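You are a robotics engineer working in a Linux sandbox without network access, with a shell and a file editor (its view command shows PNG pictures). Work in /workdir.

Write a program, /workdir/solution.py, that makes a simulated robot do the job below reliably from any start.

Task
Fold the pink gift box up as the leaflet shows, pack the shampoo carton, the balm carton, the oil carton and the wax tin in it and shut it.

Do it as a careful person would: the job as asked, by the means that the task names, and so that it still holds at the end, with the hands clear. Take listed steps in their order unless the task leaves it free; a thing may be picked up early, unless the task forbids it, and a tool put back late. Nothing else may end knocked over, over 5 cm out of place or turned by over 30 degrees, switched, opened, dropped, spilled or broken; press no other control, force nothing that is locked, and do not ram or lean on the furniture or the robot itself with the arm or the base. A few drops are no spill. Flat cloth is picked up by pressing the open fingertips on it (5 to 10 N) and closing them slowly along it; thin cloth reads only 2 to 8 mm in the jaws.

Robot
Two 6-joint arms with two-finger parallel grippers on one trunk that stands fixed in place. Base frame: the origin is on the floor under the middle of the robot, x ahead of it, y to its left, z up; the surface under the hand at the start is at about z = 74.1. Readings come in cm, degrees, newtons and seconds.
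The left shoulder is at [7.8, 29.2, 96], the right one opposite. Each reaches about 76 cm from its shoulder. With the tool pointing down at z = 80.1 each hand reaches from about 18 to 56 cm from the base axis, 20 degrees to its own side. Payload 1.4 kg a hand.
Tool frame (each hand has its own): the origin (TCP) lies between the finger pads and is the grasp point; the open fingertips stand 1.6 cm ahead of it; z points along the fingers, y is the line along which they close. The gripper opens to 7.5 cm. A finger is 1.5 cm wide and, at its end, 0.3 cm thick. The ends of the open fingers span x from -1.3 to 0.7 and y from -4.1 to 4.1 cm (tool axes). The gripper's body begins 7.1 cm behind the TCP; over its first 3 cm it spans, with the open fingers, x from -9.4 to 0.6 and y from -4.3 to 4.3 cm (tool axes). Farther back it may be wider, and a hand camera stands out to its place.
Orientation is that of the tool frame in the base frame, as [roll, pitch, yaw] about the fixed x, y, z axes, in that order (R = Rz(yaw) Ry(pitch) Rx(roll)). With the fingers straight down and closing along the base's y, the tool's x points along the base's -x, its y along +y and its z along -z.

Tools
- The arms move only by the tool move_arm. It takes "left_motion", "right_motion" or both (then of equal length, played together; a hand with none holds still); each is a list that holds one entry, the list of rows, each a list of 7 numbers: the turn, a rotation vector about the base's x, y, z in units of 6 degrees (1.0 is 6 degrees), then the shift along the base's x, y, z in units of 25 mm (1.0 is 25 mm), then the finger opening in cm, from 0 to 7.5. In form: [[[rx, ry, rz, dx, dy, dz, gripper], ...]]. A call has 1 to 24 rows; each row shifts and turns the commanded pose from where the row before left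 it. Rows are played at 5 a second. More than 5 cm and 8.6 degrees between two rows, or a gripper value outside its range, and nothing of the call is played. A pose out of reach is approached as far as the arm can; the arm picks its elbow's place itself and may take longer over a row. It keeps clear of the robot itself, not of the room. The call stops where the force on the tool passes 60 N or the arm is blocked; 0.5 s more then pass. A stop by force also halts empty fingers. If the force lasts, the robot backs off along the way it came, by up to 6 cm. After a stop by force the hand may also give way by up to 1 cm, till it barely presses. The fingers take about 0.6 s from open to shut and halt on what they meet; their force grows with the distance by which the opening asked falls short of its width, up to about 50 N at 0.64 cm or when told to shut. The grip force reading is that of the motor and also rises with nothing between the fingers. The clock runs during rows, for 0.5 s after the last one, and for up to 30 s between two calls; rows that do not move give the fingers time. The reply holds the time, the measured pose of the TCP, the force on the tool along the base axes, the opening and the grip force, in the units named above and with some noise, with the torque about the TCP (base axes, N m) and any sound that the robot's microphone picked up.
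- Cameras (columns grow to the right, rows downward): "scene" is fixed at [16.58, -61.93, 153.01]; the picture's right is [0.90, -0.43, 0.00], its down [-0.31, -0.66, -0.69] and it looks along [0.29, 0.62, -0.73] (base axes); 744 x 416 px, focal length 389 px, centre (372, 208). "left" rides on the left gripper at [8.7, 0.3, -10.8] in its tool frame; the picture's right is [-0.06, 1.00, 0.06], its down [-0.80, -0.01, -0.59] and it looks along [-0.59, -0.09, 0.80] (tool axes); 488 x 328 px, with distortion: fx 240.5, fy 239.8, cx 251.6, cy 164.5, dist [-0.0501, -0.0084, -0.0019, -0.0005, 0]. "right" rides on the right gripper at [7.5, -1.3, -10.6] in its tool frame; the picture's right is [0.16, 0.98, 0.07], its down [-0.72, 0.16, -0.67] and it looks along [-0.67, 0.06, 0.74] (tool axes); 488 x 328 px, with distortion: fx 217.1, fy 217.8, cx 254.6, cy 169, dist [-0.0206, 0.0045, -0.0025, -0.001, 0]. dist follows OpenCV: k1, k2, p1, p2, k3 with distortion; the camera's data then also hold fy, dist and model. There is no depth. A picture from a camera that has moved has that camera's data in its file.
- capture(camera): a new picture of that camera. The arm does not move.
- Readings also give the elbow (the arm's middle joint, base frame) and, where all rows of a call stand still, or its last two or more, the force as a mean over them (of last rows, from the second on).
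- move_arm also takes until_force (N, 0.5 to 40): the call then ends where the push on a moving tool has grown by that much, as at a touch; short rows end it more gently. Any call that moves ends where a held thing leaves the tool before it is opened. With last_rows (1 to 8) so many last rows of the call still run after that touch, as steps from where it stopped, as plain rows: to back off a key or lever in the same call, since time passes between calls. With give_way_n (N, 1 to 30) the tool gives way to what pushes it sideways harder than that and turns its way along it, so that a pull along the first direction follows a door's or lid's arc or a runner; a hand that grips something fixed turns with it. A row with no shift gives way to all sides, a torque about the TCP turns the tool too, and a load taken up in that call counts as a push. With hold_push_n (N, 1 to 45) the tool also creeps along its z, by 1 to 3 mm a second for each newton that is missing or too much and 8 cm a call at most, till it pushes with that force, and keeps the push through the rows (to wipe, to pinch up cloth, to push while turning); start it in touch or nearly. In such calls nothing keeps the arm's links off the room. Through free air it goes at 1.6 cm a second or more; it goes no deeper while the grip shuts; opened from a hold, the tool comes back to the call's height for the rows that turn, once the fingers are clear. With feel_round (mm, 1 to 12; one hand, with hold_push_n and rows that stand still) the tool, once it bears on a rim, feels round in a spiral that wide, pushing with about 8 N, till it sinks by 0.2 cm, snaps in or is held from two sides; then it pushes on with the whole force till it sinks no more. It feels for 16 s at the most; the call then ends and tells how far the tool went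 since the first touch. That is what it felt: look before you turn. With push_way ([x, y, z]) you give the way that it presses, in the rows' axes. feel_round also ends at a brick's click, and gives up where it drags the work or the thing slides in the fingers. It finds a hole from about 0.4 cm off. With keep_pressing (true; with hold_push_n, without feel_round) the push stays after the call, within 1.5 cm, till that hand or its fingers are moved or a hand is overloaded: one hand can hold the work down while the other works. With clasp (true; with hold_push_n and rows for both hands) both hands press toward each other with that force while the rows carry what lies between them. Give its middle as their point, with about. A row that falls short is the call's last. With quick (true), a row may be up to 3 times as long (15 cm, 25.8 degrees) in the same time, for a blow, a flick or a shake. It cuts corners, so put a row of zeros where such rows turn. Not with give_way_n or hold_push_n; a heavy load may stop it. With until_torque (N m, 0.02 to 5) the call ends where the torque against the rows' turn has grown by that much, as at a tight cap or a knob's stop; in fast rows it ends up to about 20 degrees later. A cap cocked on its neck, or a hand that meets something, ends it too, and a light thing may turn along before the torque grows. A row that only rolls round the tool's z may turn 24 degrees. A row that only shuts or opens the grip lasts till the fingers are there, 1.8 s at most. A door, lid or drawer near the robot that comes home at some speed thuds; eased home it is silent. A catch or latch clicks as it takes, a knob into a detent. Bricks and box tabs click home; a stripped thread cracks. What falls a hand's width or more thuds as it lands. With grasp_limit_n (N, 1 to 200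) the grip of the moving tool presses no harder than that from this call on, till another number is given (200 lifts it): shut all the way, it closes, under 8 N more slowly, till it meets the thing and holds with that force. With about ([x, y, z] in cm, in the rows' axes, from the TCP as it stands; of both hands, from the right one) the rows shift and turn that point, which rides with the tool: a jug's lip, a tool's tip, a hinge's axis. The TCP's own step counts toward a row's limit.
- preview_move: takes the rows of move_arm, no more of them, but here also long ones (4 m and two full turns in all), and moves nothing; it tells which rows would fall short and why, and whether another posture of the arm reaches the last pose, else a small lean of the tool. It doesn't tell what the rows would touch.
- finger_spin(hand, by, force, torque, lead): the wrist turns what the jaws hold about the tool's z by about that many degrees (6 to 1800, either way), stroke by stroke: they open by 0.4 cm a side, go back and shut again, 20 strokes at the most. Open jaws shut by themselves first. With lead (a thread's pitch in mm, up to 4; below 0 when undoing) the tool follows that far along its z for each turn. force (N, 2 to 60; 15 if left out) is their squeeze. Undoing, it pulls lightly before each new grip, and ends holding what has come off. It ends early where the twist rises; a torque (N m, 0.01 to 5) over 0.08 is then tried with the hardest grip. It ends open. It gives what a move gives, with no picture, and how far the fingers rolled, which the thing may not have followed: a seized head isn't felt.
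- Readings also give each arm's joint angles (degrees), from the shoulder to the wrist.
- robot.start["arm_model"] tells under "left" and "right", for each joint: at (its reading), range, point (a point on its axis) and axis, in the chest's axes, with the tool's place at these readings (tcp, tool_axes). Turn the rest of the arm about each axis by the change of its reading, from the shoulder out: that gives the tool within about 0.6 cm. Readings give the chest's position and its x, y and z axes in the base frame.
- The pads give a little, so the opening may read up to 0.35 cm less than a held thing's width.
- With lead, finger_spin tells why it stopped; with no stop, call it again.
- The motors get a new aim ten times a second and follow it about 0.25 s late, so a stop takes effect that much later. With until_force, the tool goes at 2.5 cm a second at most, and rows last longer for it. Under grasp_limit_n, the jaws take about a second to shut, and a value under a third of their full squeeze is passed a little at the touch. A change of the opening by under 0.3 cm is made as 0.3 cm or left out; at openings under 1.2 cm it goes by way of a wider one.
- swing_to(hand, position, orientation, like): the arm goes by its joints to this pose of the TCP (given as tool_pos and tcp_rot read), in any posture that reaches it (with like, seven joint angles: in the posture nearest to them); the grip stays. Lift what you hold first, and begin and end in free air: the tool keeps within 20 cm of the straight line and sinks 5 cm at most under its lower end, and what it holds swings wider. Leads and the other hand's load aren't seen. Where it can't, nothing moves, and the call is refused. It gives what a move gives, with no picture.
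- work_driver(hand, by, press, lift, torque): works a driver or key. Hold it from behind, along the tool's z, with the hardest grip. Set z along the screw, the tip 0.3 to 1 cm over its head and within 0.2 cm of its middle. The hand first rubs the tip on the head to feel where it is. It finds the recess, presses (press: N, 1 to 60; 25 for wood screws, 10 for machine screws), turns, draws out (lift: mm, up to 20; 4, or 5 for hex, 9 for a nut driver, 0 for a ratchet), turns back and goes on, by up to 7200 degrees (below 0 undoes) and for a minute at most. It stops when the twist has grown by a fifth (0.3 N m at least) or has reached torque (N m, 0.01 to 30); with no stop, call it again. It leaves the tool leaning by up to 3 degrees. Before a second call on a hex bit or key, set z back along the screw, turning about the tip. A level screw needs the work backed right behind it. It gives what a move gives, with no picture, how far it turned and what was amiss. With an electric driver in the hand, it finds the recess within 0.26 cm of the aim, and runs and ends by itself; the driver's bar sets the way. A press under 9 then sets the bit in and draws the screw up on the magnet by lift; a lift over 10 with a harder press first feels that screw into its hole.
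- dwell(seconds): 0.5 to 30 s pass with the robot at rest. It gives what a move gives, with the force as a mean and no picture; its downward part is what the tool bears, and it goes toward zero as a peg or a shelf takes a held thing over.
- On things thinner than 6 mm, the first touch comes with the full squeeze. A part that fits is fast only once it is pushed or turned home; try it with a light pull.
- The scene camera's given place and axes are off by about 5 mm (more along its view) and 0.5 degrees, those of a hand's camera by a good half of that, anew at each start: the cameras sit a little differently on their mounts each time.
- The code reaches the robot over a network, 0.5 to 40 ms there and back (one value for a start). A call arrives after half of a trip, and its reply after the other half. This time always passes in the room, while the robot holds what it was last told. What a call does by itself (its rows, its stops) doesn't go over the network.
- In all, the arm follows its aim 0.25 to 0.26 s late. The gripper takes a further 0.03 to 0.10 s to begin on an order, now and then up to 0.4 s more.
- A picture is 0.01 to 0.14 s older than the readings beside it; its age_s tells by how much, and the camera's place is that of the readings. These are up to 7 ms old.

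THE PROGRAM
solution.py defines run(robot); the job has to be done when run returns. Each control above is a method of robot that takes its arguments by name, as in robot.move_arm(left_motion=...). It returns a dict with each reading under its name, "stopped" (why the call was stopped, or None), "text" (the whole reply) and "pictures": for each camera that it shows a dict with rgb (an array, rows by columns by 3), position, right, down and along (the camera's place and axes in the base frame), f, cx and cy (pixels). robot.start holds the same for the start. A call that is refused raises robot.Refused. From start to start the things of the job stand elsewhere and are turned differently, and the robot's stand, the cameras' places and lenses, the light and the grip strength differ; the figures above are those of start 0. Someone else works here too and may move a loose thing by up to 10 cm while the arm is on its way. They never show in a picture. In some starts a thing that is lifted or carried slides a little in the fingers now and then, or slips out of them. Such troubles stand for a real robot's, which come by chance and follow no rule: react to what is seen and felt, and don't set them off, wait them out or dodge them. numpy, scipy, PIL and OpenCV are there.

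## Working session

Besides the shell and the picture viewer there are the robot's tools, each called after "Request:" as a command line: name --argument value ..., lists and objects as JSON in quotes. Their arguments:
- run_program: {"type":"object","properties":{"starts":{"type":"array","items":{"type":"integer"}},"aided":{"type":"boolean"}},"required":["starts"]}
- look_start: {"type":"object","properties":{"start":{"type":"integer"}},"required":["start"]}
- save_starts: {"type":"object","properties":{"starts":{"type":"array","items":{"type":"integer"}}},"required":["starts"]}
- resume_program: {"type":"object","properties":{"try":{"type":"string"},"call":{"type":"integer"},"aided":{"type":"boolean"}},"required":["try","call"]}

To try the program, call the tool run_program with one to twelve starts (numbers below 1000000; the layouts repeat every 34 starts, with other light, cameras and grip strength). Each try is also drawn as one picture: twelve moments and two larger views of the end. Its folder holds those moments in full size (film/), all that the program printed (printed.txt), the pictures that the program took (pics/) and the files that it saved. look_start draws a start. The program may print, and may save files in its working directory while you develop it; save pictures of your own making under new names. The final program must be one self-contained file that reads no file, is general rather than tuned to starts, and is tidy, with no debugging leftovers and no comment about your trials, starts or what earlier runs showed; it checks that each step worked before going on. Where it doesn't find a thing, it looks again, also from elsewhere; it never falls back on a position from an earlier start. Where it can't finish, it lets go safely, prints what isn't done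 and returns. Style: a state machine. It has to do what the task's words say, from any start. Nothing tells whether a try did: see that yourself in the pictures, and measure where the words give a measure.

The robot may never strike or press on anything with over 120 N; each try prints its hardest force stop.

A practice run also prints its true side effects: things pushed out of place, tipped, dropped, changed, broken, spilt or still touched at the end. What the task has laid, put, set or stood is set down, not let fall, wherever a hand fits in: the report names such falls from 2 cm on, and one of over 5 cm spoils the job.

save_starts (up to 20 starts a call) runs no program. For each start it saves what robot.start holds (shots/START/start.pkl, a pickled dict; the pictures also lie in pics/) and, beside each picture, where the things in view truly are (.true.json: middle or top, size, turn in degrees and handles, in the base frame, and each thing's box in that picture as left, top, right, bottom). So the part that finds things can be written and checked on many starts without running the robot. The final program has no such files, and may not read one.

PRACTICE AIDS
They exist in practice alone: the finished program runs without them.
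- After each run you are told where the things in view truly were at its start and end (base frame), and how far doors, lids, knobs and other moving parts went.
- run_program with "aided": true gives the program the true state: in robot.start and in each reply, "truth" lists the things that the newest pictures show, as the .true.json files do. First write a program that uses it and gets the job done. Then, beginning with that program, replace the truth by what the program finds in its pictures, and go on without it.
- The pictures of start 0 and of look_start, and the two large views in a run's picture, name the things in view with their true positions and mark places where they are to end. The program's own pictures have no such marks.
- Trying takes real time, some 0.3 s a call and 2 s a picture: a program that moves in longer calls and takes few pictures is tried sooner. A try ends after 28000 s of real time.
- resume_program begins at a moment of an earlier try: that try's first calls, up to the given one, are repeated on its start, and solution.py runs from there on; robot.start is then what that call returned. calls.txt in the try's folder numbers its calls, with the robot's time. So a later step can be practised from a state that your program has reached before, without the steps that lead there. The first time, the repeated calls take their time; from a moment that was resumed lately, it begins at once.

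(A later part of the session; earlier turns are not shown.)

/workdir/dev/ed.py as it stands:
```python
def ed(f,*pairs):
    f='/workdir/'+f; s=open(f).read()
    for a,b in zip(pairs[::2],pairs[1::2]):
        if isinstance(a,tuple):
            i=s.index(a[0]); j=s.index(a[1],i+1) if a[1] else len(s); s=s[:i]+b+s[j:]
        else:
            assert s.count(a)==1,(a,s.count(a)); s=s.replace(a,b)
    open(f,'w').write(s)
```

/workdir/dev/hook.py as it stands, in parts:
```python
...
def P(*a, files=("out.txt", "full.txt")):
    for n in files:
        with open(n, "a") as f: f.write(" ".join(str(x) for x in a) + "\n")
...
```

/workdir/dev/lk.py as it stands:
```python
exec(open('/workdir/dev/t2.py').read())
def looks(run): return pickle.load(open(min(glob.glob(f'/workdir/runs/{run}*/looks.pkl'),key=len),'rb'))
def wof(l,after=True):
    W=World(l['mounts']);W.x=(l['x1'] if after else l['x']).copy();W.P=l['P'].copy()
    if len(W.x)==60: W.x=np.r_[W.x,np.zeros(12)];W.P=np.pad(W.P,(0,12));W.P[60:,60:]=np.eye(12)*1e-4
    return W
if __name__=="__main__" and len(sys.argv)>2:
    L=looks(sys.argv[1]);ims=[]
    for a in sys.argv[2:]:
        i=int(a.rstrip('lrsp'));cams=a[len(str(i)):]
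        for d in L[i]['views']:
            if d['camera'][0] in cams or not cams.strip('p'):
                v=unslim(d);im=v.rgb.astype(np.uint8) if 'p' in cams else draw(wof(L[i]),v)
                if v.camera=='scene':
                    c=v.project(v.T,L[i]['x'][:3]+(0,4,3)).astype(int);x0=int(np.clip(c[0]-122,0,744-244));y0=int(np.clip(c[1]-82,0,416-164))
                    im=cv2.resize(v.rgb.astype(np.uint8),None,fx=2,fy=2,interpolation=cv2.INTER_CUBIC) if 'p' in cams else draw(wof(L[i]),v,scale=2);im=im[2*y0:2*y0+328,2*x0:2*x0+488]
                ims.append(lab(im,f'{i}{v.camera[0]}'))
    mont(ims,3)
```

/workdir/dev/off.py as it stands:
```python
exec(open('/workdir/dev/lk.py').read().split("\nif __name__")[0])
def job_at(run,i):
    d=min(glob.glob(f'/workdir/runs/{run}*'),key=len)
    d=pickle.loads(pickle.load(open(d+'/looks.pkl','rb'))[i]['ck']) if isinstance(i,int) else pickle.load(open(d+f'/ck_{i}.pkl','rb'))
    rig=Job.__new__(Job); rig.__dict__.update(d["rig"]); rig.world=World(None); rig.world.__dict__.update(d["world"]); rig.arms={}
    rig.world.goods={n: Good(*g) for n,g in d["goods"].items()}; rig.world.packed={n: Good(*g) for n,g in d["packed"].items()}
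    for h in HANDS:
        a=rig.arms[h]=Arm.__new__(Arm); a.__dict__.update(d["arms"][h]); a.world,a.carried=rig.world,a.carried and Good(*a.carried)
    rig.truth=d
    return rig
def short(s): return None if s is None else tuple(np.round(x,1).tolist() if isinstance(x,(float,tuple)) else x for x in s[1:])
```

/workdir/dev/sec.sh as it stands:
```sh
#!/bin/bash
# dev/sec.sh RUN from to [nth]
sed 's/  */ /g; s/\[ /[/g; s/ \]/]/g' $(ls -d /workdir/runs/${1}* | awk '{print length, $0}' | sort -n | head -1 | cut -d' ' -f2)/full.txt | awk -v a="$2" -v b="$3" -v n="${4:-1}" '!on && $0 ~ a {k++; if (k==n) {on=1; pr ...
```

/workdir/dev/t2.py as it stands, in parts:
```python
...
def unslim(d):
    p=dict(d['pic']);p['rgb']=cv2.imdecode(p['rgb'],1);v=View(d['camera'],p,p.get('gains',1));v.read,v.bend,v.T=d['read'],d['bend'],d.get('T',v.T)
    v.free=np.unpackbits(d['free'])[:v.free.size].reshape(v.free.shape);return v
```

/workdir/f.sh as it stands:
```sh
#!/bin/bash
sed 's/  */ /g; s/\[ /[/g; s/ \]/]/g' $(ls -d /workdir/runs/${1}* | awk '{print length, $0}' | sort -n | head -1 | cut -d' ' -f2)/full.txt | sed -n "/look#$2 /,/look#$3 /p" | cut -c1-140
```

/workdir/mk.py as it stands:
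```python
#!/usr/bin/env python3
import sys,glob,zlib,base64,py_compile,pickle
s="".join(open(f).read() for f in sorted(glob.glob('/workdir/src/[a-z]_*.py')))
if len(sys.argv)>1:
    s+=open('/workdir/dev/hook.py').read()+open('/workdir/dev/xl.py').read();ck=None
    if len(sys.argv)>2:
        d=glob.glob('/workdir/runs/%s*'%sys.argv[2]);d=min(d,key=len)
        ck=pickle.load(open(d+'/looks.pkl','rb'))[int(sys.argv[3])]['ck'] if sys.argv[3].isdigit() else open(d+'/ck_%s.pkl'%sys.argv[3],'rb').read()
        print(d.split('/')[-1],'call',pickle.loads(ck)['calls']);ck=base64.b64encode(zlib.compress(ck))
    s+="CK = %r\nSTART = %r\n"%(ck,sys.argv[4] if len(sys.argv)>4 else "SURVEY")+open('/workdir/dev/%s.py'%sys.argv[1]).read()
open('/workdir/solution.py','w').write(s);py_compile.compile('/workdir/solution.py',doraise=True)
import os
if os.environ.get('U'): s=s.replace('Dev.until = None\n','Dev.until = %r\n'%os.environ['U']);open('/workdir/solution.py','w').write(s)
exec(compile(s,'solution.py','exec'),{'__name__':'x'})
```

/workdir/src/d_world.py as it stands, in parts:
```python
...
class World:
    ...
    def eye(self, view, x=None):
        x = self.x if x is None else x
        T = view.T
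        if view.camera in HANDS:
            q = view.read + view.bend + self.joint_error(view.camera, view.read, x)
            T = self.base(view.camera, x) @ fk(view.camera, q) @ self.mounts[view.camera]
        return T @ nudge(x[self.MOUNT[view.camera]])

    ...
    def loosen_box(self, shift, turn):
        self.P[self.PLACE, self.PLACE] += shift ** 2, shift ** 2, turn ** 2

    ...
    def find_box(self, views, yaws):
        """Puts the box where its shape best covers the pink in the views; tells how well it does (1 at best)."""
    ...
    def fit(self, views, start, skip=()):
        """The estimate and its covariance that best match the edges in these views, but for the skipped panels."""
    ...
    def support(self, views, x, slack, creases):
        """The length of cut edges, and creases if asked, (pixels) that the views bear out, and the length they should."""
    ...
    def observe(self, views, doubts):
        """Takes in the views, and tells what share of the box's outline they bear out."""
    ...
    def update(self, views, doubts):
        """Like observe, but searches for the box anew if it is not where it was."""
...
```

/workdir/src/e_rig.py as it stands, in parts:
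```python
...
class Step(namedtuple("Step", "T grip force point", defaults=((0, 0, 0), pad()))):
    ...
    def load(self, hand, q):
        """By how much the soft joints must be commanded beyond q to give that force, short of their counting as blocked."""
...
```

```bash
cd /workdir && dev/sec.sh 085_start22 " crack left side-" "crack" 2 | cut -c1-100; dev/sec.sh 085_start22 " crack left side-" "crack" 8 | cut -c1-100 | tail -8; grep -c "short by" runs/085_start22/out.txt; python3 - <<'E'
import cv2
a=cv2.imread('/workdir/runs/085_start13/pics/875_right.png');b=cv2.imread('/workdir/runs/085_start13/pics/873_right.png')
import numpy as np
cv2.imwrite('/workdir/v/a.png',np.hstack([b,a]))
E
```

```text
 crack left side- 6 -90 19 4.7 26
 l [-6.8 -6. 2.5] m [0.1 0. -0.] F [-3 0 0] g7.5/0 
 look#14 c141 l 0.38 [-0.1 0.1 0.3 0.4] 
 l [-6.7 -5.9 1.2] m [0.2 0.1 0.1] F [-2 0 -2] g7.5/0 
 l [-6.7 -5.9 1.3] m [0.1 0.1 0.2] F [-3 0 -2] g7.5/0 
 l [-6.8 -6. 1.2] m [0.1 0. 0.1] F [-1 -1 -1] g7.5/0 
 l [-6.9 -5.9 1.] m [-0. 0.1 0.7] F [-6 0 -10] g7.5/0 
 l [-6.7 -6. 0.2] m [0.2 0. -0.1] F [-7 -1 -32] g7.4/0 
 l [-6.6 -6. 0.2] m [0.2 -0. -0.1] F [-8 0 -31] g7.4/0 
 l [-6.6 -6. 0.2] m [0.3 0. -0.1] F [-7 0 -31] g7.4/0 
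 l [-6.6 -6. 0.2] m [0.3 0. -0.1] F [-7 0 -32] g7.4/0 
 l [-6.4 -6. 0.] m [0.4 0. -0.3] F [-7 0 -31] g7.4/0 
 l [-6.4 -6. -0.1] m [0.5 0. -0.4] F [-7 -1 -30] g7.4/0 
 l [-6.4 -5.9 -0.] m [0.5 0.1 -0.3] F [-6 -1 -30] g7.4/0 
 l [-6.6 -5.9 -0.1] m [0.3 0.1 -0.3] F [-2 0 -30] g6.8/8 
 l [-5.5 -5.2 -0.3] m [2.8 0.8 -0.6] F [1 0 -25] g5.4/0 
 l [-5.4 -5.3 -0.7] m [2.9 0.7 -1.] F [1 0 -26] g6.3/0 
 l [-5.9 -6. 2.3] m [-0.2 -0. -0.2] F [0 0 1] g7.5/0 
 l [-6.2 -6.1 3.] m [-0. -0.1 -0.] F [-1 0 0] g7.5/0 
 look#15 c160 ls 0.54 [-0.2 0.1 0.3 0.3] s-:-3/0
 crack left side- 6 -90 19 4.7 26
 l [-6.2 -6.1 -0.2] m [0.7 -0.1 -0.5] F [-10 -1 -40] g7.4/0 
 l [-6.5 -6. -0.3] m [0.4 -0. -0.6] F [-3 -1 -39] g6.8/12 
 l [-5.3 -5.4 -0.6] m [3. 0.6 -0.9] F [2 -1 -26] g5.4/0 
 l [-5.3 -5.5 -0.7] m [3. 0.5 -1.] F [-1 0 -27] g6.3/0 
 l [-6.3 -6.1 1.9] m [-0.7 -0.1 -0.6] F [0 0 2] g7.5/0 box=45.6,9.4,169,t0
 l [-6.6 -6.1 2.8] m [-0.3 -0.1 -0.2] F [-2 0 0] g7.5/0 
 look#27 c284 ls 0.52 [0. -0. 0.5 0.6] s-:-3/0
 crack left side- 6 -90 19 4.7 26
0[ WARN:0@0.019] global loadsave.cpp:275 findDecoder imread_('/workdir/runs/085_start13/pics/875_right.png'): can't open/read file: check file path/integrity
[ WARN:0@0.019] global loadsave.cpp:275 findDecoder imread_('/workdir/runs/085_start13/pics/873_right.png'): can't open/read file: check file path/integrity
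Traceback (most recent call last):
  File "<stdin>", line 4, in <module>
cv2.error: OpenCV(4.12.0) :-1: error: (-5:Bad argument) in function 'imwrite'
> Overload resolution failed:
>  - img data type = object is not supported
>  - Expected Ptr<cv::UMat> for argument 'img'
```

View /workdir/v/a.png

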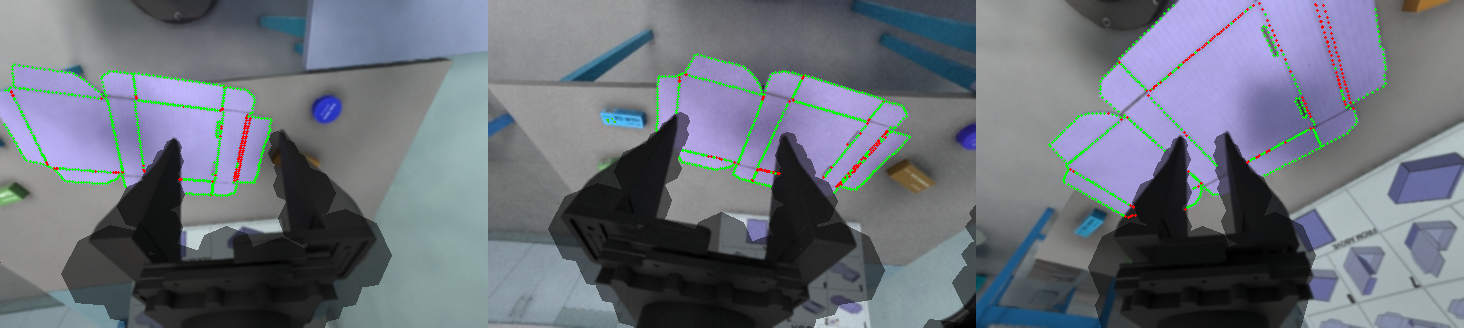

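```bash
cd /workdir && python3 dev/lk.py 085_start22 13 >/dev/null; cp v/a.png v/b.png; ls runs/085_start13/pics | grep png | awk -F_ '$1>=865 && $1<=880' | tr '\n' ' '; ./f.sh 085_start22 10 13 | cut -c1-100 | head -30
```

```text
867_right.png 868_scene.png 869_left.png 870_right.png 871_scene.png 874_left.png 878_left.png  look#10 c114 ls 0.84 [-0.2 0.1 0.2 0.6] be+:-18/-18 fe+:-16/-18 s+:87/88
 l [10.2 -0. 7.5] m [-0. 0.1 0.] F [0 0 0] g7.5/0 
 l [-10.5 -6. 7.5] m [0.2 0. -0.] F [-2 1 0] g7.5/0 
 look#11 c119 lrs 0.88 [-0.1 0.1 0.3 0.5] 
 crack left side- 6 -90 19 4.7 26
 l [-7. -6. 2.5] m [-0.2 0. 0.] F [-2 0 0] g7.5/0 
 look#12 c121 l 0.46 [-0.1 0.1 0.3 0.5] 
 l [-6.8 -6. 0.9] m [0.1 -0. -0.2] F [0 -1 0] g7.5/0 
 l [-6.7 -6. 0.9] m [0.1 -0. -0.2] F [0 -1 0] g7.5/0 
 l [-6.7 -6. 1.] m [0.1 -0. -0.1] F [1 0 0] g7.5/0 
 l [-7. -5.9 0.7] m [-0.2 0.1 0.5] F [0 0 -4] g7.5/0 
 l [-7.4 -6.3 0.6] m [-0.6 -0.3 0.3] F [-9 0 -28] g7.4/0 
 l [-7.3 -6.3 0.5] m [-0.5 -0.3 0.2] F [-5 1 -25] g7.4/0 
 l [-7.3 -6.3 0.4] m [-0.4 -0.3 0.1] F [-8 0 -26] g7.4/0 
 l [-7.2 -6.3 0.3] m [-0.3 -0.3 -0.] F [-5 0 -27] g7.4/0 
 l [-7.1 -6.3 0.2] m [-0.3 -0.3 -0.] F [-5 1 -26] g7.4/0 
 l [-7. -6.3 0.2] m [-0.2 -0.3 -0.1] F [-1 -1 -25] g7.4/0 
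 l [-7.2 -6.3 0.1] m [-0.3 -0.3 -0.2] F [-1 0 -25] g6.7/4 
 l [-6.1 -5.6 -0.1] m [2.2 0.4 -0.4] F [3 -2 -23] g5.6/0 
 l [-6. -5.7 -0.3] m [2.4 0.3 -0.5] F [-1 1 -25] g6.3/0 
 l [-6.7 -6.1 2.9] m [-0.4 -0.1 0.4] F [-1 0 0] g7.5/0 
 l [-6.9 -5.9 3.3] m [-0.1 0.1 0.3] F [-2 1 -1] g7.5/0 
 look#13 c139 ls 0.55 [-0.2 0.1 0.3 0.4] s-:-3/0
```

View /workdir/v/b.png

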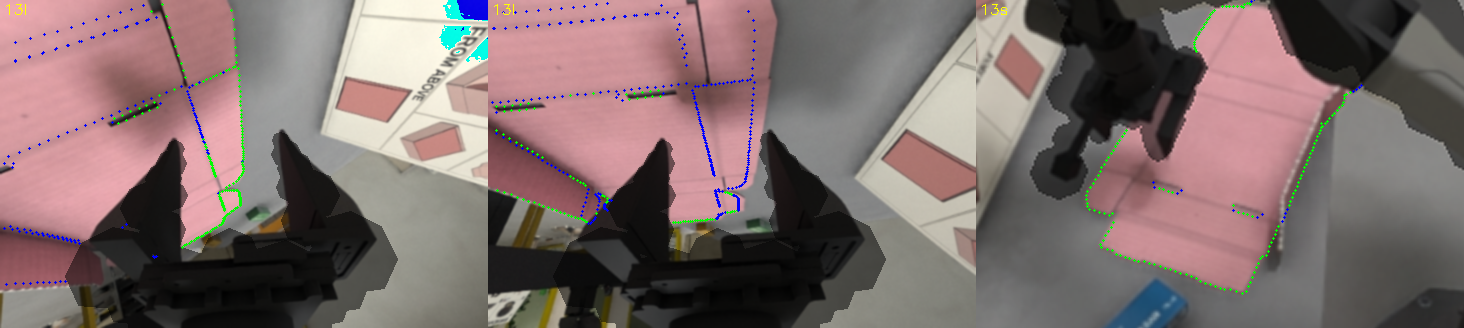

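```bash
cd /workdir && cat > /tmp/q.py <<'E'
import pickle,numpy as np,sys
sys.path.insert(0,'dev')
from off import *
L=pickle.load(open('runs/085_start22/looks.pkl','rb'))
for n in (10,11,12,13,27,31):
    for v in L[n]['views']:
        d=v if isinstance(v,dict) else v.__dict__
        if d.get('camera',d.get('name'))=='left': print(n,np.round(d['read'],1),np.round(d['bend'],2))
E
python3 /tmp/q.py 2>&1 | tail -14; sed -n '/^JOINT_LOW/,/^STICTION/p' src/a_geom.py; sed -n '/^class World/,/def box(/p' src/d_world.py; sed -n '/def joint_error/,/def base/p' src/d_world.py
```

```text
10 [ 34.   53.6  72.9  68.5  74.2 -71.9] [-0.   -0.05  0.03 -0.03  0.01 -0.02]
10 [ 42.4  29.1 114.5  26.9  85.7 -60.7] [-0.01  0.    0.02 -0.02 -0.01 -0.01]
11 [ 18.   56.8  53.   59.3  70.8 -85. ] [ 0.03 -0.08  0.11 -0.08  0.04  0.03]
12 [ 17.3  67.1  44.5  60.4  69.9 -85.6] [ 0.02 -0.08  0.11 -0.09  0.02  0.03]
13 [ 19.8  36.3 104.7   1.8  75.8 -84.6] [-0.01  0.02  0.02 -0.01 -0.01 -0.01]
13 [ 17.9  59.1  58.2  51.3  70.4 -85.5] [ 0.01 -0.08  0.09 -0.07  0.01 -0.01]
27 [ 19.3  39.4 101.6   3.2  74.3 -86.6] [-0.02  0.04  0.01 -0.02 -0.04  0.  ]
27 [ 17.9  63.3  51.7  54.4  70.5 -87.9] [ 0.01 -0.08  0.12 -0.08  0.01 -0.02]
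31 [ 19.6  39.3 103.    1.   74.3 -86.5] [-0.01  0.02  0.04  0.01 -0.02  0.02]
31 [ 17.8  66.   47.7  55.5  70.1 -88.8] [ 0.   -0.05  0.04 -0.03  0.01 -0.02]
JOINT_LOW = np.array([-148.0, -88.0, 28.0, -88.0, 2.0, -118.0])
JOINT_HIGH = np.array([173.0, 118.0, 175.0, 88.0, 178.0, 118.0])
STIFFNESS = np.array([80.0, 80.0, 80.0, 10.0, 10.0, 10.0]) * RAD   # N m for each degree
STICTION = np.array([0.12, 0.38, 0.28, 0.22, 0.2, 0.22])           # how far a joint trails its command
class World:
    """A Kalman filter over the box's pose, its crease angles, and the errors of the arms and cameras."""

    BOX = np.arange(4)                                  # x, y, table height, yaw
    PLACE = np.array([0, 1, 3])
    CREASE = {name: 3 + i for i, name in enumerate(NAMES) if i}
    OFFSET = {"left": np.arange(18, 24), "right": np.arange(24, 30)}
    PLAY = {"left": np.arange(30, 36), "right": np.arange(36, 42)}
    MOUNT = {"left": np.arange(42, 48), "right": np.arange(48, 54), "scene": np.arange(54, 60)}
    BASE = {"left": np.arange(60, 66), "right": np.arange(66, 72)}
    PLAY_SD = np.array([0.2, 0.2, 0.22, 0.3, 0.3, 0.25])

    def __init__(self, mounts):
        self.mounts = mounts
        self.x, sd, ties = np.zeros(72), np.full(72, 0.1), np.eye(72)
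        self.x[2] = 74.0
        sd[self.BOX] = 2, 2, 0.9, 4
        sd[self.MOUNT["scene"]] = 0.5, 0.5, 0.9, 0.5, 0.5, 0.5
        for hand in HANDS:
            offset, base = self.OFFSET[hand], self.BASE[hand]
            sd[offset], sd[base] = (0.45, 0.4, 0.5, 3.2, 1.4, 2.8), (0.3, 0.35, 0.35, 0.25, 0.3, 0.1)
            sd[self.PLAY[hand]] = self.PLAY_SD
            sd[self.MOUNT[hand]] = 0.25, 0.25, 0.4, 0.3, 0.3, 0.3
            self.x[offset[1]], self.x[base[4]] = 0.85, -0.85   # the shoulder's axis leans back
            ties[base[0], offset[3]] = 0.39                    # the fingertips read about right whatever the wrist's error
        self.P = ties @ np.diag(sd ** 2) @ ties.T
        self.table, self.depth = pose(p=(20, 0, 0)), 40.0   # the table's near edge, and how far it is free behind that
        self.goods, self.packed = {}, {}                    # loose goods in the base frame, packed ones in the box's
        self.match = 0.0                                    # the share of the box's outline that the last look bore out

    def box(self, x=None):
    def joint_error(self, hand, q, x=None):
        """By how much the unloaded joints truly differ from their readings."""
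        x = self.x if x is None else x
        error = x[self.OFFSET[hand]] + x[self.PLAY[hand]]
        error[3:5] -= 0.9 * sin(q[1] + q[2] + q[3] - 180), 0.55 * sin(q[4] - 90)
        return error

    def base(self, hand, x=None):
```

```bash
cd /workdir && cat dev/off.py dev/lk.py; sed -n '/def arm_moved/,$p' src/d_world.py
```

```text
exec(open('/workdir/dev/lk.py').read().split("\nif __name__")[0])
def job_at(run,i):
    d=min(glob.glob(f'/workdir/runs/{run}*'),key=len)
    d=pickle.loads(pickle.load(open(d+'/looks.pkl','rb'))[i]['ck']) if isinstance(i,int) else pickle.load(open(d+f'/ck_{i}.pkl','rb'))
    rig=Job.__new__(Job); rig.__dict__.update(d["rig"]); rig.world=World(None); rig.world.__dict__.update(d["world"]); rig.arms={}
    rig.world.goods={n: Good(*g) for n,g in d["goods"].items()}; rig.world.packed={n: Good(*g) for n,g in d["packed"].items()}
    for h in HANDS:
        a=rig.arms[h]=Arm.__new__(Arm); a.__dict__.update(d["arms"][h]); a.world,a.carried=rig.world,a.carried and Good(*a.carried)
    rig.truth=d
    return rig
def short(s): return None if s is None else tuple(np.round(x,1).tolist() if isinstance(x,(float,tuple)) else x for x in s[1:])
exec(open('/workdir/dev/t2.py').read())
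def looks(run): return pickle.load(open(min(glob.glob(f'/workdir/runs/{run}*/looks.pkl'),key=len),'rb'))
def wof(l,after=True):
    W=World(l['mounts']);W.x=(l['x1'] if after else l['x']).copy();W.P=l['P'].copy()
    if len(W.x)==60: W.x=np.r_[W.x,np.zeros(12)];W.P=np.pad(W.P,(0,12));W.P[60:,60:]=np.eye(12)*1e-4
    return W
if __name__=="__main__" and len(sys.argv)>2:
    L=looks(sys.argv[1]);ims=[]
    for a in sys.argv[2:]:
        i=int(a.rstrip('lrsp'));cams=a[len(str(i)):]
        for d in L[i]['views']:
            if d['camera'][0] in cams or not cams.strip('p'):
                v=unslim(d);im=v.rgb.astype(np.uint8) if 'p' in cams else draw(wof(L[i]),v)
                if v.camera=='scene':
                    c=v.project(v.T,L[i]['x'][:3]+(0,4,3)).astype(int);x0=int(np.clip(c[0]-122,0,744-244));y0=int(np.clip(c[1]-82,0,416-164))
                    im=cv2.resize(v.rgb.astype(np.uint8),None,fx=2,fy=2,interpolation=cv2.INTER_CUBIC) if 'p' in cams else draw(wof(L[i]),v,scale=2);im=im[2*y0:2*y0+328,2*x0:2*x0+488]
                ims.append(lab(im,f'{i}{v.camera[0]}'))
    mont(ims,3)
    def arm_moved(self, hand, degrees, load):
        i, keep = self.PLAY[hand], 0.95 * np.exp(-degrees / 40)
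        self.x[i] *= keep
        self.P[i, :] *= keep
        self.P[:, i] *= keep
        self.P[i, i] += (1 - keep ** 2) * (self.PLAY_SD + 0.06 * abs(load)) ** 2

    def measure(self, J, miss, sd):
        gain = self.P @ J.T @ np.linalg.inv(J @ self.P @ J.T + np.eye(len(J)) * sd ** 2)
        self.x = self.x + gain @ miss
        self.P = self.P - gain @ J @ self.P

    def find_box(self, views, yaws):
        """Puts the box where its shape best covers the pink in the views; tells how well it does (1 at best)."""
        maps, best = [], (-np.inf,)
        for view in views:
            px, seen = view.table_pixels(self.eye(view), self.x[2])
            maps.append(np.float32(seen * (2.0 * sample(view.tinted(PINK), px) - 1)))
        share = 1 / np.maximum(np.sum(np.abs(maps), 0), 1)
        for yaw in yaws:
            poses, score = self.poses(np.r_[self.x[:3], yaw, self.x[4:]]), 0
            for view, evidence in zip(views, maps):
                eye, shape = self.eye(view)[:3, 3] - self.x[:3], np.zeros((145, 145), np.float32)
                for name, T in poses.items():
                    rays = apply(T, np.insert(PANELS[name].outline, 2, MID, 1)) - self.x[:3] - eye
                    shadow = eye[:2] - rays[:, :2] * eye[2] / np.minimum(rays[:, 2:], -1)
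                    cv2.fillPoly(shape, [np.rint(shadow / CELL + 72).astype(np.int32)], 1)
                rim = cv2.dilate(shape, np.ones((9, 9))) - shape
                score = score + cv2.filter2D(evidence * share, -1, 0.5 * (shape / shape.sum() - rim / rim.sum()),
                                             borderType=cv2.BORDER_CONSTANT)
            best = max(best, (score.max(), *GRID.reshape(-1, 3)[score.argmax(), :2], yaw))
        self.x[self.PLACE] = best[1:]
        self.loosen_box(1.5, 4)
        return best[0]

    def find_table(self, views):
        """Finds the table's near edge as the longest straight line before the blank."""
        evidence = np.zeros(GRID.shape[:2], np.float32)
        for view in views:
            px, seen = view.table_pixels(self.eye(view), self.x[2])
            seen = cv2.erode(np.uint8(seen & (sample(view.pink, px) < 25) & ~TRUNK), np.ones((3, 5)))
            shade = cv2.blur(np.log(sample(view.rgb, px) + 10), (1, 3))
            change = norm(np.roll(shade, 1, 1) - np.roll(shade, -1, 1))
            grey = np.roll(np.ptp(shade, axis=2), -3, 1) < 0.2
            evidence += np.clip(change / 0.15 - 0.3, 0, 1) * seen * grey
        blank, y, best = apply(self.box(), EDGE_PLACE), GRID[:, :1, 1], (-np.inf,)
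        for turn in np.arange(-15, 15.1, 0.5):
            depths = blank @ rot(EZ, turn)[:, 0]
            edges = depths.min() - np.arange(-10, 17, CELL)
            x = (edges - y * sin(turn)) / cos(turn)
            lengths = sample(evidence, (np.stack(np.broadcast_arrays(x, y), -1) - GRID[0, 0, :2]) / CELL).sum(0)
            best = max(best, (lengths.max(), turn, edges[lengths.argmax()], depths.max()))
        _, turn, edge, farthest = best
        middle = apply(self.box(), (0, 7, 0)) @ rot(EZ, turn)[:, 1]
        self.table, self.depth = pose(rot(EZ, turn)) @ pose(p=(edge, middle, 0)), farthest + 4 - edge

    def sight_fingers(self, view, grip):
        """Corrects a hand camera's mount by where its picture shows the two fingertips."""
        i, J, miss = self.MOUNT[view.camera], [], []
        for finger in (1, -1):
            def corners(six):
                return view.project(self.mounts[view.camera] @ nudge(six), blade_corners(finger, grip))
            px = corners(self.x[i])
            origin = np.rint(px[0]).astype(int) - (14, 8)
            shape = np.full((28 * 8, 29 * 8), 255, np.uint8)
            cv2.fillConvexPoly(shape, cv2.convexHull(np.rint((px - origin) * 8 + 3.5).astype(np.int32)), 0)
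            shape = cv2.GaussianBlur(cv2.resize(shape, (29, 28), interpolation=cv2.INTER_AREA), (0, 0), 1)
            window = view.bright[origin[1] - 16:origin[1] + 44, origin[0] - 16:origin[0] + 45]
            match = cv2.matchTemplate(np.minimum(window, np.percentile(window, 60)), shape.astype(np.float32),
                                      cv2.TM_CCOEFF_NORMED)
            _, best, _, at = cv2.minMaxLoc(cv2.resize(match, None, fx=5, fy=5, interpolation=cv2.INTER_CUBIC))
            if best < 0.9:
                return False
            rows = np.zeros((2, len(self.x)))
            rows[:, i] = np.transpose([(corners(self.x[i] + 0.01 * u)[0] - px[0]) / 0.01 for u in np.eye(6)])
            J.append(rows)
            miss.append((np.array(at) - 2) / 5 - 16)
        self.measure(np.vstack(J), np.concatenate(miss), 0.6)
        return True

    def edge_jacobian(self, view, x, eye, poses, edges):
        """How each edge sample moves along its normal with each unknown."""
        local = apply(inv(eye), edges.place)
        grad_local = np.stack([((view.lens(local + 0.01 * u) - edges.px) * edges.normal).sum(1) / 0.01
                               for u in np.eye(3)], 1)
        grad = grad_local @ eye[:3, :3].T

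        def turned(axes, points):
            return RAD * (np.cross(edges.place, grad) @ axes.T - grad @ np.cross(axes, points).T)

        J = np.zeros((len(grad), len(x)))
        axes = np.array([EZ] + [poses[name][:3, :3] @ PANELS[name].axis for name in NAMES[1:]])
        points = np.array([apply(poses[name], PANELS[name].crease) for name in NAMES])
        J[:, 3:18] = turned(axes, points) * CARRIES[:, edges.panel].T
        J[:, :3] = grad
        J[:, self.MOUNT[view.camera]] = -np.hstack([grad_local, RAD * np.cross(local, grad_local)])
        if view.camera in HANDS:
            hand = view.camera
            axes, points = joint_axes(hand, view.read + self.joint_error(hand, view.read, x))
            J[:, self.OFFSET[hand]] = J[:, self.PLAY[hand]] = -turned(axes, apply(self.base(hand, x), points))
            J[:, self.BASE[hand]] = -np.hstack([grad, turned(np.eye(3), SHOULDER[hand])])
        return J

    def fit(self, views, start, skip=()):
        """The estimate and its covariance that best match the edges in these views, but for the skipped panels."""
        counts = ~CARRIES[[NAMES.index(names.split("&")[0]) for names in skip]].any(0)
        x, prior = start.copy(), np.linalg.inv(self.P)
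        H = prior
        for share in (1, 0.65, 0.4, 0.25, 0.14, 0.07, 0, 0):
            poses, parts = self.poses(x), []
            for view in views:
                eye = self.eye(view, x)
                edges = visible_edges(view, eye, poses)
                if len(edges.px) < 8:
                    continue
                J = self.edge_jacobian(view, x, eye, poses, edges)
                reach = np.maximum(1.5, share * np.minimum(1.5 * np.sqrt(((J @ self.P) * J).sum(1)), 24))
                miss, found = find_edges(view, edges, reach)
                parts.append((J, miss, reach, found * counts[edges.panel] * np.minimum(edges.length / 12, 0.7)))
            if not parts:
                break
            J, miss, reach, weight = map(np.concatenate, zip(*parts))
            step = np.zeros(len(x))
            for narrow in (1, 0.7, 0.5):
                w = weight / (1 + ((miss - J @ step) / (narrow * reach + 0.5)) ** 2) ** 2
                w /= np.maximum(1, 0.3 * reach) ** 2
                H = prior + J.T @ (J * w[:, None])
                step = np.linalg.solve(H, J.T @ (w * miss) - prior @ (x - start))
            x += step
        P = np.linalg.inv(H)
        return x, (P + P.T) / 2

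    def support(self, views, x, slack, creases):
        """The length of cut edges, and creases if asked, (pixels) that the views bear out, and the length they should."""
        poses, hit, due = self.poses(x), 0.0, 0.0
        for view in views:
            edges = visible_edges(view, self.eye(view, x), poses)
            if len(edges.px):
                (miss, found), length = find_edges(view, edges, slack), edges.length * (creases | ~edges.scored)
                hit, due = hit + length @ (found * np.exp(-0.5 * (miss / slack) ** 2)), due + length.sum()
        return hit, due

    def merits(self, views, x, guesses, slack):
        """How well the views bear out each guess at the creases. The edges are looked at for the likelier ones only."""
        guesses = np.array([[guess.get(name, x[i]) for name, i in self.CREASE.items()] for guess in guesses])
        xs = [np.r_[x[:4], guess, x[18:]] for guess in guesses]
        foldings, merits = [self.poses(guess) for guess in xs], np.full(len(xs), -np.inf)
        areas = sum(likeness(view, self.eye(view, x), foldings) for view in views) - 0.25 * abs(guesses - self.x[4:18]).sum(1)
        for k in np.argsort(-areas)[:40]:
            hit, due = self.support(views, xs[k], slack, True)
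            merits[k] = areas[k] + hit - 0.4 * due
        return merits

    def scan(self, views, x, doubts):
        """The best few guesses at the doubtful creases, each within its range."""
        grid = np.array(list(itertools.product(*[np.arange(low, high + 1, 2 + len(doubts)) for low, high in doubts.values()])))
        guesses = [{name: angle for names, angle in zip(doubts, row) for name in names.split("&")} for row in grid]
        merits = self.merits(views, x, guesses, 2.5)
        for _ in range(3):
            best = merits.argmax()
            merits[abs(grid - grid[best]).max(1) < 13] = -np.inf
            yield guesses[best]

    def observe(self, views, doubts):
        """Takes in the views, and tells what share of the box's outline they bear out."""
        creases = [i for i in self.CREASE.values() if self.P[i, i] > 0.02]
        self.P[creases, creases] += 4
        best, fits = self.fit(views, self.x, doubts), []
        if doubts:
            for guess in self.scan(views, best[0], doubts):
                start = self.x.copy()
                for name, angle in guess.items():
                    self.expect(name, self.angle(name), 2 + len(guess))
                    start[self.CREASE[name]] = angle
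                fits.append(self.fit(views, start))
            best = max(fits, key=lambda fit: self.merits(views, fit[0], [{}], 1.5)[0])
        self.x, self.P = best
        hit, due = self.support(views, self.x, 1.5, False)
        return hit / (due + 1)

    def update(self, views, doubts):
        """Like observe, but searches for the box anew if it is not where it was."""
        before = self.x.copy(), self.P.copy()
        self.match = self.observe(views, doubts)
        if self.match < 0.6 and len(views) > 1:
            first, (self.x, self.P) = (self.x, self.P, self.match), before
            self.find_box(views, self.x[3] + np.arange(-45, 46, 3))
            self.match = self.observe(views, doubts)
            if self.match <= first[2] + 0.1:
                self.x, self.P, self.match = first
```

```bash
cd /workdir && cat > /tmp/q.py <<'E'
exec(open('/workdir/dev/off.py').read())
L=looks('085_start22')
for n in (9,10,11,12,13,14,15,27,31,33,34,35,36,37):
    for d in L[n]['views']:
        if d['camera']=='left':
            W=wof(L[n]); v=unslim(d); m0=np.divide(*W.support([v],W.x,1.5,False))
            W.P=np.eye(72)*1e-5; i=W.PLAY['left']; x0=W.x.copy()
            for k in range(3):
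                W.P=np.eye(72)*1e-5; W.P[i,i]=np.array([1,1,1,3,3,3])**2; W.x,_=W.fit([v],W.x)
            print(n,np.round(d['read']),'%.2f %.2f'%(m0,np.divide(*W.support([v],W.x,1.5,False))),np.round(W.x[i],1))
print(np.round(W.x[W.OFFSET['left']],1))
E
python3 /tmp/q.py 2>&1 | tail -24
```

```text
9 [ 35.  52.  77.  66.  74. -71.] 0.93 0.95 [ 0.1 -0.3  0.7 -0.5 -0.1  0.2]
9 [ 42.  29. 114.  27.  86. -61.] 0.95 0.95 [-0.  -0.  -0.1  0.3  0.   0.1]
10 [ 34.  54.  73.  68.  74. -72.] 0.93 0.94 [ 0.2 -0.5  0.9 -0.6  0.1  0.2]
10 [ 42.  29. 115.  27.  86. -61.] 0.82 0.87 [ 0.   0.1 -0.3  0.5  0.1  0.2]
11 [ 18.  57.  53.  59.  71. -85.] 0.83 0.94 [ 0.3 -2.3  4.4 -1.6  0.   0.5]
12 [ 17.  67.  45.  60.  70. -86.] 0.46 0.60 [ 0.4 -1.6  4.5 -1.4 -0.7  0.3]
13 [ 20.  36. 105.   2.  76. -85.] 0.77 0.92 [-0.  -0.5  0.9 -1.3  0.3  0.2]
13 [ 18.  59.  58.  51.  70. -86.] 0.41 0.89 [ 0.3 -3.6  6.9 -3.8  0.3  1.2]
14 [ 18.  68.  45.  61.  70. -86.] 0.38 0.49 [ 0.6 -0.5  3.  -0.4 -1.   0. ]
15 [ 20.  36. 107.   0.  76. -84.] 0.76 0.92 [-0.  -0.3  0.7 -1.2  0.2  0.2]
15 [ 18.  58.  61.  50.  70. -86.] 0.39 0.88 [ 0.3 -3.4  6.5 -3.7  0.3  1.2]
27 [ 19.  39. 102.   3.  74. -87.] 0.76 0.92 [ 0.2 -0.3  0.9 -1.4  0.2  0.3]
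27 [ 18.  63.  52.  54.  70. -88.] 0.37 0.66 [ 0.4 -2.2  5.3 -2.5 -0.5  0.8]
31 [ 20.  39. 103.   1.  74. -86.] 0.73 0.92 [-0.1 -0.4  0.9 -1.3  0.   0.1]
31 [ 18.  66.  48.  56.  70. -89.] 0.35 0.52 [ 0.6 -0.4  2.8 -0.7 -1.4 -0.2]
33 [-11.   5. 110.  59.  90. -17.] 0.88 0.93 [ 0.7 -0.4  0.7 -1.3  0.1  0.4]
34 [ -0.  17. 101.  54.  89.  -6.] 0.91 0.92 [ 0.   0.   0.3 -1.  -0.1 -0.1]
35 [ -0.  17. 101.  54.  89.  -6.] 0.92 0.92 [ 0.   0.1  0.2 -1.  -0.1 -0.1]
36 [ 38.  25. 108.  38.  84. -69.] 0.86 0.93 [ 0.2 -0.2  0.4 -0.6  0.1  0.4]
37 [ 52.  22. 111.  35.  88. -35.] 0.92 0.93 [ 0.   0.3 -0.2 -0.1 -0.2 -0.2]
[ 0.3 -0.2  0.6  7.3  0.9  5.9]
```

```bash
cd /workdir && cat > /tmp/e.py <<'E'
exec(open('dev/ed.py').read())
ed('src/d_world.py', ('    def update(', None),
'''    def update(self, views, doubts):
        """Like observe; but if the box is not where it was, doubts the arms too, and then searches for it anew."""
        x, P = self.x.copy(), self.P.copy()
        self.match = self.observe(views, doubts)
        for far, enough in ((False, 0.72), (True, 0.6 * (len(views) > 1))):
            if self.match < enough:
                first, self.x, self.P = (self.x, self.P, self.match), x.copy(), P.copy()
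                if far:
                    self.find_box(views, self.x[3] + np.arange(-45, 46, 3))
                else:
                    self.loosen_box(0.6, 1.5)
                    for hand in {view.camera for view in views} - {"scene"}:
                        self.loosen_arm(hand, 0.8)
                self.match = self.observe(views, doubts)
                if self.match <= first[2] + 0.1:
                    self.x, self.P, self.match = first
''',
'''        self.P[i, i] += (1 - keep ** 2) * (self.PLAY_SD + 0.06 * abs(load)) ** 2
''','''        self.P[i, i] += (1 - keep ** 2) * (self.PLAY_SD + 0.06 * abs(load)) ** 2
        self.loosen_arm(hand, 0.07 * np.sqrt(1 - keep))

    def loosen_arm(self, hand, cm):
        i = self.BASE[hand][:3]
        self.P[i, i] += cm ** 2
''')
E
python3 /tmp/e.py; ./mk.py; head -5 dev/t2.py | cut -c1-200; sed -n 57,70p dev/hook.py
cat > /tmp/q.py <<'E'
exec(open('/workdir/dev/off.py').read())
L=looks('085_start22')
for n in (11,12,13,14,15,31):
    l=L[n]; W=wof(l,False); W.update([unslim(d) for d in l['views']],l['doubts'] or {}); print(n,'%.2f'%W.match,np.round(W.x[W.BASE['left']]-l['x'][W.BASE['left']],2),np.round(W.x[:4]-l['x'][:4],2))
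E
python3 /tmp/q.py
```

```text
import sys,json,pickle,glob,time,os
sys.path.insert(0,'/workdir/dev')
from mont import mont,lab
for _f in sorted(glob.glob('/workdir/src/[a-z]_*.py')): exec(compile(open(_f).read(),_f,'exec'))
np.set_printoptions(precision=2,suppress=True,linewidth=200)
def look(self, cameras=(*HANDS, "scene"), doubts=None, earlier=()):
    W = self.world; x0, P0 = W.x.copy(), W.P.copy()
    views = _look(self, cameras, doubts, earlier)
    if Dev.keep: Dev.looks.append(dict(views=[slim(v) for v in (*earlier, *views)], ck=pickle.dumps(snap(self)), x=x0, P=P0, x1=W.x.copy(), doubts=doubts, ang=dict(Dev.ang), box=Dev.box, things=dict(Dev.things), mounts=W.mounts, call=Dev.calls))
    hit, due = map(np.array, W.support(views, W.x, 1.5, False))
    bad = {n: (round(W.angle(n)), round(a)) for n, a in Dev.ang.items() if abs(W.angle(n) - a) > 5 + 12 * (a < 0) or n in "&".join(doubts or {}).split("&")}
    e = W.x[:4] - [*Dev.box["centre"][:2], Dev.box["foot_top_z"][0], Dev.box["yaw"]] if Dev.box else W.x[:4]
    loud = bad or Dev.verbose > 1 or abs(e[:3]).max() > 2.5 or hit.sum() < 0.5 * due.sum()
    (P if loud else V)(f" look#{len(Dev.looks)-1} c{Dev.calls}", "".join(c[0] for c in cameras), "%.2f" % (hit.sum() / (due.sum() + 1)), e.round(1), " ".join(f"{AB[n]}:{a}/{b}" for n, (a, b) in bad.items()))
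    if Dev.cheat:
        for n, (a, b) in bad.items():
            if abs(a - b) > 6: W.expect(n, b, 2)
    return views
Rig.look = look
11 0.88 [ 0.04 -0.   -0.04 -0.07 -0.01 -0.  ] [ 0.1  -0.    0.04 -0.11]
12 0.79 [-0.79  0.1  -0.13  0.02  0.01  0.  ] [ 0.47 -0.07  0.   -1.24]
13 0.63 [ 0.02  0.01 -0.01  0.07  0.02 -0.  ] [ 0.05 -0.04  0.02 -0.08]
14 0.89 [-1.09 -0.03 -0.34 -0.   -0.    0.  ] [ 0.62  0.02  0.   -1.02]
15 0.62 [ 0.02  0.01 -0.01  0.05  0.01 -0.  ] [ 0.06  0.01  0.02 -0.09]
31 0.58 [ 0.01  0.01 -0.01  0.    0.01 -0.  ] [ 0.48 -0.05  0.02 -0.84]
```

```bash
cd /workdir && ls -t dev/*.py | head -12 | tr '\n' ' '; cat dev/cal4.py | cut -c1-220; sed -n '/^def frames/,/^def ik/p' src/a_geom.py; grep -n "SHOULDER =" -A6 src/a_geom.py | head -8
```

```text
dev/x3.py dev/cs.py dev/hook.py dev/q4.py dev/lk.py dev/cal4.py dev/cal3.py dev/cal1.py dev/cal2.py dev/sv.py dev/q3.py dev/q2.py s=open('/workdir/dev/cal2.py').read().split("if __name__")[0]
s=s.replace("      mount2=","""      bs=np.array([sh(a) for a in (1.2*EX,0.4*EY,0.4*EZ)]).T,bt=np.array([0.25*tw(a,pt[0]) for a in (EX,EY)]).T,
      o2=J*[.4,.3,.45,2.5,1,2.5],Gq=J,Gg=J*g/[1,40,25,8,8,8],Gt=np.array([tw(a,pt[0]) for a in (EX*SIDE[h],EY)]).T,Gl=np.array([sh(F[1][:3,2]),sh(F[2][:3,0]),sh(F[3][:3,2])]).T,Gb=J*r['bend'],Gm=np.eye(6),Gs=J*(q-[30,40,
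exec(s)
from scipy.linalg import block_diag
D=[]
for run,rr in R.items():
    for h,rows in rr.items():
        if len(rows)<8: continue
        c,x,e=ev(h,rows,['o2','mount','box','bs']);off=x[:6]*[.4,.3,.45,2.5,1,2.5]
        for r in rows: r['off']=off
        ps=[parts(h,r) for r in rows];Ws=[np.linalg.inv(np.linalg.cholesky(C)) for _,_,C in ps]
        X={k:np.vstack([w@X[k] for w,(_,X,_) in zip(Ws,ps)]) for k in ps[0][1]}
        D.append((run,h,X,np.concatenate([w@y for w,(y,_,_) in zip(Ws,ps)])+X['Gq']@off))
def glob_(loc,G):
    A=block_diag(*[np.hstack([X[k] for k in loc]) for _,_,X,_ in D]);n=A.shape[1]
    if G: A=np.hstack([A,np.vstack([np.hstack([X[k] for k in G]) for _,_,X,_ in D])])
    b=np.concatenate([d[3] for d in D]);w=np.ones(len(b))
    for _ in range(4):
        H=A.T@(A*w[:,None])+np.eye(A.shape[1]);x=np.linalg.solve(H,A.T@(w*b));e=((b-A@x)**2).reshape(-1,6).sum(1);w=np.repeat(1/(1+e/20),6)
    return 20*np.log(1+e/20).sum()+x@x+np.linalg.slogdet(H)[1],x[:n].reshape(len(D),-1),x[n:],np.median(e)
loc=['o2','bs','mount','box']
for l,G in [(loc,[]),(loc,['Gq']),(loc,['Gq','Gt']),(loc,['Gq','Gg']),(loc,['Gq','Gt','Gg']),(loc,['Gq','Gt','Gl']),(loc,['Gq','Gt','Gb']),(loc,['Gq','Gt','Gm']),(loc,['Gq','Gt','Gs']),(loc+['bt'],['Gq','Gt'])]:
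    c,x,g,e=glob_(l,G);print(len(l),G,round(c),round(e,2),g)
c,x,g,e=glob_(loc,['Gq','Gt'])
sg=np.array([SIDE[d[1]] for d in D]);O=x[:,:6]*[.4,.3,.45,2.5,1,2.5]+g[:6];B=x[:,6:9]*[1.2,.4,.4];B[:,1]*=sg
A=np.c_[O[:,3:],np.ones(len(O))];K=np.linalg.lstsq(A,B,rcond=None)[0];print(K.T,(B-A@K).std(0),O.std(0))
def frames(hand, q):
    """Poses of the six joints and the tool; q may hold many postures."""
    s, q = SIDE[hand], np.asarray(q, float)
    links = ((-s * EZ, 0, SHOULDER[hand]), (EY, 0, (2, 0, 0)), (EY, 90, (0, 0, 26.4)),
             (EY, 90, (24.5, 0, 6)), (s * EX, 90, (0, 0, -7.4)), (s * EZ, 0, (0, 0, 0)))
    chain = [np.eye(4)]
    for j, (axis, zero, offset) in enumerate(links):
        chain.append(chain[-1] @ pose(rot(axis, q[..., j] - zero), offset))
    return np.stack(chain[1:] + [chain[-1] @ pose(DOWN, (-4.4, 0, -16.63))], -3)


def fk(hand, q):
    return frames(hand, q)[..., 6, :, :]


def joint_axes(hand, q):
    """Each joint's axis and a point on it."""
    s, F = SIDE[hand], frames(hand, q)[:6]
    return np.einsum("nij,nj->ni", F[:, :3, :3], [-s * EZ, EY, EY, EY, s * EX, s * EZ]), F[:, :3, 3]


def ik(hand, T):
103:SHOULDER = {hand: np.array([6, 30 * SIDE[hand], 96]) for hand in HANDS}
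104-JOINT_LOW = np.array([-148.0, -88.0, 28.0, -88.0, 2.0, -118.0])
105-JOINT_HIGH = np.array([173.0, 118.0, 175.0, 88.0, 178.0, 118.0])
106-STIFFNESS = np.array([80.0, 80.0, 80.0, 10.0, 10.0, 10.0]) * RAD   # N m for each degree
107-STICTION = np.array([0.12, 0.38, 0.28, 0.22, 0.2, 0.22])           # how far a joint trails its command
108-GEAR_GIVE = 0.07                                                   # unread give, as a share of the read one
109-WIDE = 7.5
```

```bash
cd /workdir && cat dev/cal1.py dev/cal2.py | cut -c1-330
```

```text
exec(open('/workdir/dev/sv.py').read().split('\nif __name__')[0])
def one(run):
    L,V=survey_views(run);rows={'left':[],'right':[]}
    items=[(L[0],v,-1) for v in V if v.camera!='scene']+[(l,d,n) for n,l in enumerate(L) for d in l['views'] if d['camera'] in HANDS]
    for l,d,n in items:
        h=d['camera'] if n>=0 else d.camera;q=d['read'] if n>=0 else d.read
        if any(abs(r['q']-q).max()<9 for r in rows[h]) or not l['box'] or l['box']['tilt']>0: continue
        v=unslim(d) if n>=0 else d;W=wof(l)
        if norm(v.T[:3,3]-W.x[:3])>45 or abs(v.bend).max()>0.3 or W.angle('back')>5: continue
        i=W.MOUNT[h]
        for k in range(3):
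            W.P=np.eye(60)*1e-6;W.P[4:18,4:18]=np.diag([4. if abs(a)>3 else 1e-6 for a in W.x[4:18]]);W.P[i,i]=np.array([.7,.7,.7,1.5,1.5,1.5])**2;m=W.observe([v],{})
        b=l['box'];B=pose(rot(EZ,b['yaw']),(*b['centre'][:2],L[0]['box']['foot_top_z'][0]))
        rows[h].append(dict(n=n,q=v.read,bend=v.bend,cam=inv(W.box())@W.eye(v),B=B,P=W.P[np.ix_(i,i)],m=m,mount=W.mounts[h]))
    return rows
runs=sys.argv[1:]
R=dict(zip(runs,Pool(2).map(one,runs)));pickle.dump(R,open('v/cal.pkl','wb'));print({k:[len(x) for x in r.values()] for k,r in R.items()})
exec(open('/workdir/dev/t2.py').read())
R=pickle.load(open('/workdir/v/cal.pkl','rb'))
def six(T): return np.r_[T[:3,3],rotvec(T[:3,:3])]
def parts(h,r):
    q=r['q']+r['bend'];q[3]-=0.9*sin(q[1]+q[2]+q[3]-180);q=q+r.get('off',0)
    E=fk(h,q)@r['mount'];y=six(inv(E)@r['B']@r['cam']);ax,pt=joint_axes(h,q);Rt=E[:3,:3].T
    def tw(a,p): return np.r_[Rt@np.cross(a,E[:3,3]-p)*RAD,Rt@a]
    def sh(a): return np.r_[Rt@a,0,0,0]
    J=np.array([tw(a,p) for a,p in zip(ax,pt)]).T;F=frames(h,q)
    tcp=apply(F[6],(-4.4,0,-10));g=np.array([np.cross(tcp-p,-EZ)@a for a,p in zip(ax,pt)])
    X=dict(off=J*[1,1.3,1.8,2.8,2.2,2.5],mount=np.diag([.25,.25,.4,.3,.3,.3]),
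      box=np.array([0.05*sh(EX),0.05*sh(EY),0.05*sh(EZ),0.3*tw(EZ,r['B'][:3,3])]).T,
      scale=J*(q-[30,40,90,50,90,0])*0.015,
      grav=J*g/[1,40,25,8,8,8]*0.8,
      links=np.array([0.4*sh(F[1][:3,2]),0.4*sh(F[2][:3,0]),0.4*sh(F[3][:3,2])]).T,
      base=np.array([0.5*sh(a) for a in (EX,EY,EZ)]+[0.7*tw(a,pt[0]) for a in (EX,EY)]).T,
      mount2=np.diag([.8,.8,.8,1,1,1]),
      tilt=np.array([0.6*tw(F[1][:3,0],pt[1]),0.6*tw(F[1][:3,2],pt[1]),0.6*tw(F[2][:3,0],pt[2]),0.6*tw(F[2][:3,2],pt[2]),0.6*tw(F[3][:3,2],pt[4]),0.6*tw(F[4][:3,1],pt[4])]).T)
    C=r['P']*2+J@np.diag((0.6*World.PLAY_SD)**2)@J.T+X['box']@X['box'].T
    return y,X,C
def ev(h,rows,keys):
    ps=[parts(h,r) for r in rows];Ws=[np.linalg.inv(np.linalg.cholesky(C)) for _,_,C in ps]
    A=np.vstack([w@np.hstack([X[k] for k in keys]) for w,(_,X,_) in zip(Ws,ps)]);b=np.concatenate([w@y for w,(y,_,_) in zip(Ws,ps)]);w=np.ones(len(b))
    for _ in range(6):
        H=A.T@(A*w[:,None])+np.eye(A.shape[1]);x=np.linalg.solve(H,A.T@(w*b));e=((b-A@x)**2).reshape(-1,6).sum(1);w=np.repeat(1/(1+e/20),6)
    return 20*np.log(1+e/20).sum()+x@x+np.linalg.slogdet(H)[1],x,np.median(e)
if __name__=='__main__':
  base=['off','mount','box'];ex=['scale','grav','links','base','mount2','tilt'];print(ex);tot=0
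  for run,rr in R.items():
    for h,rows in rr.items():
        if len(rows)<8: continue
        c,x,e=ev(h,rows,base);d=np.array([c-ev(h,rows,base+[k])[0] for k in ex]);tot+=d
        print(run[9:],h[0],len(rows),'e%.1f'%e,d.round().astype(int),(x[:6]*[1,1.3,1.8,2.8,2.2,2.5]).round(1))
  print(tot)
```

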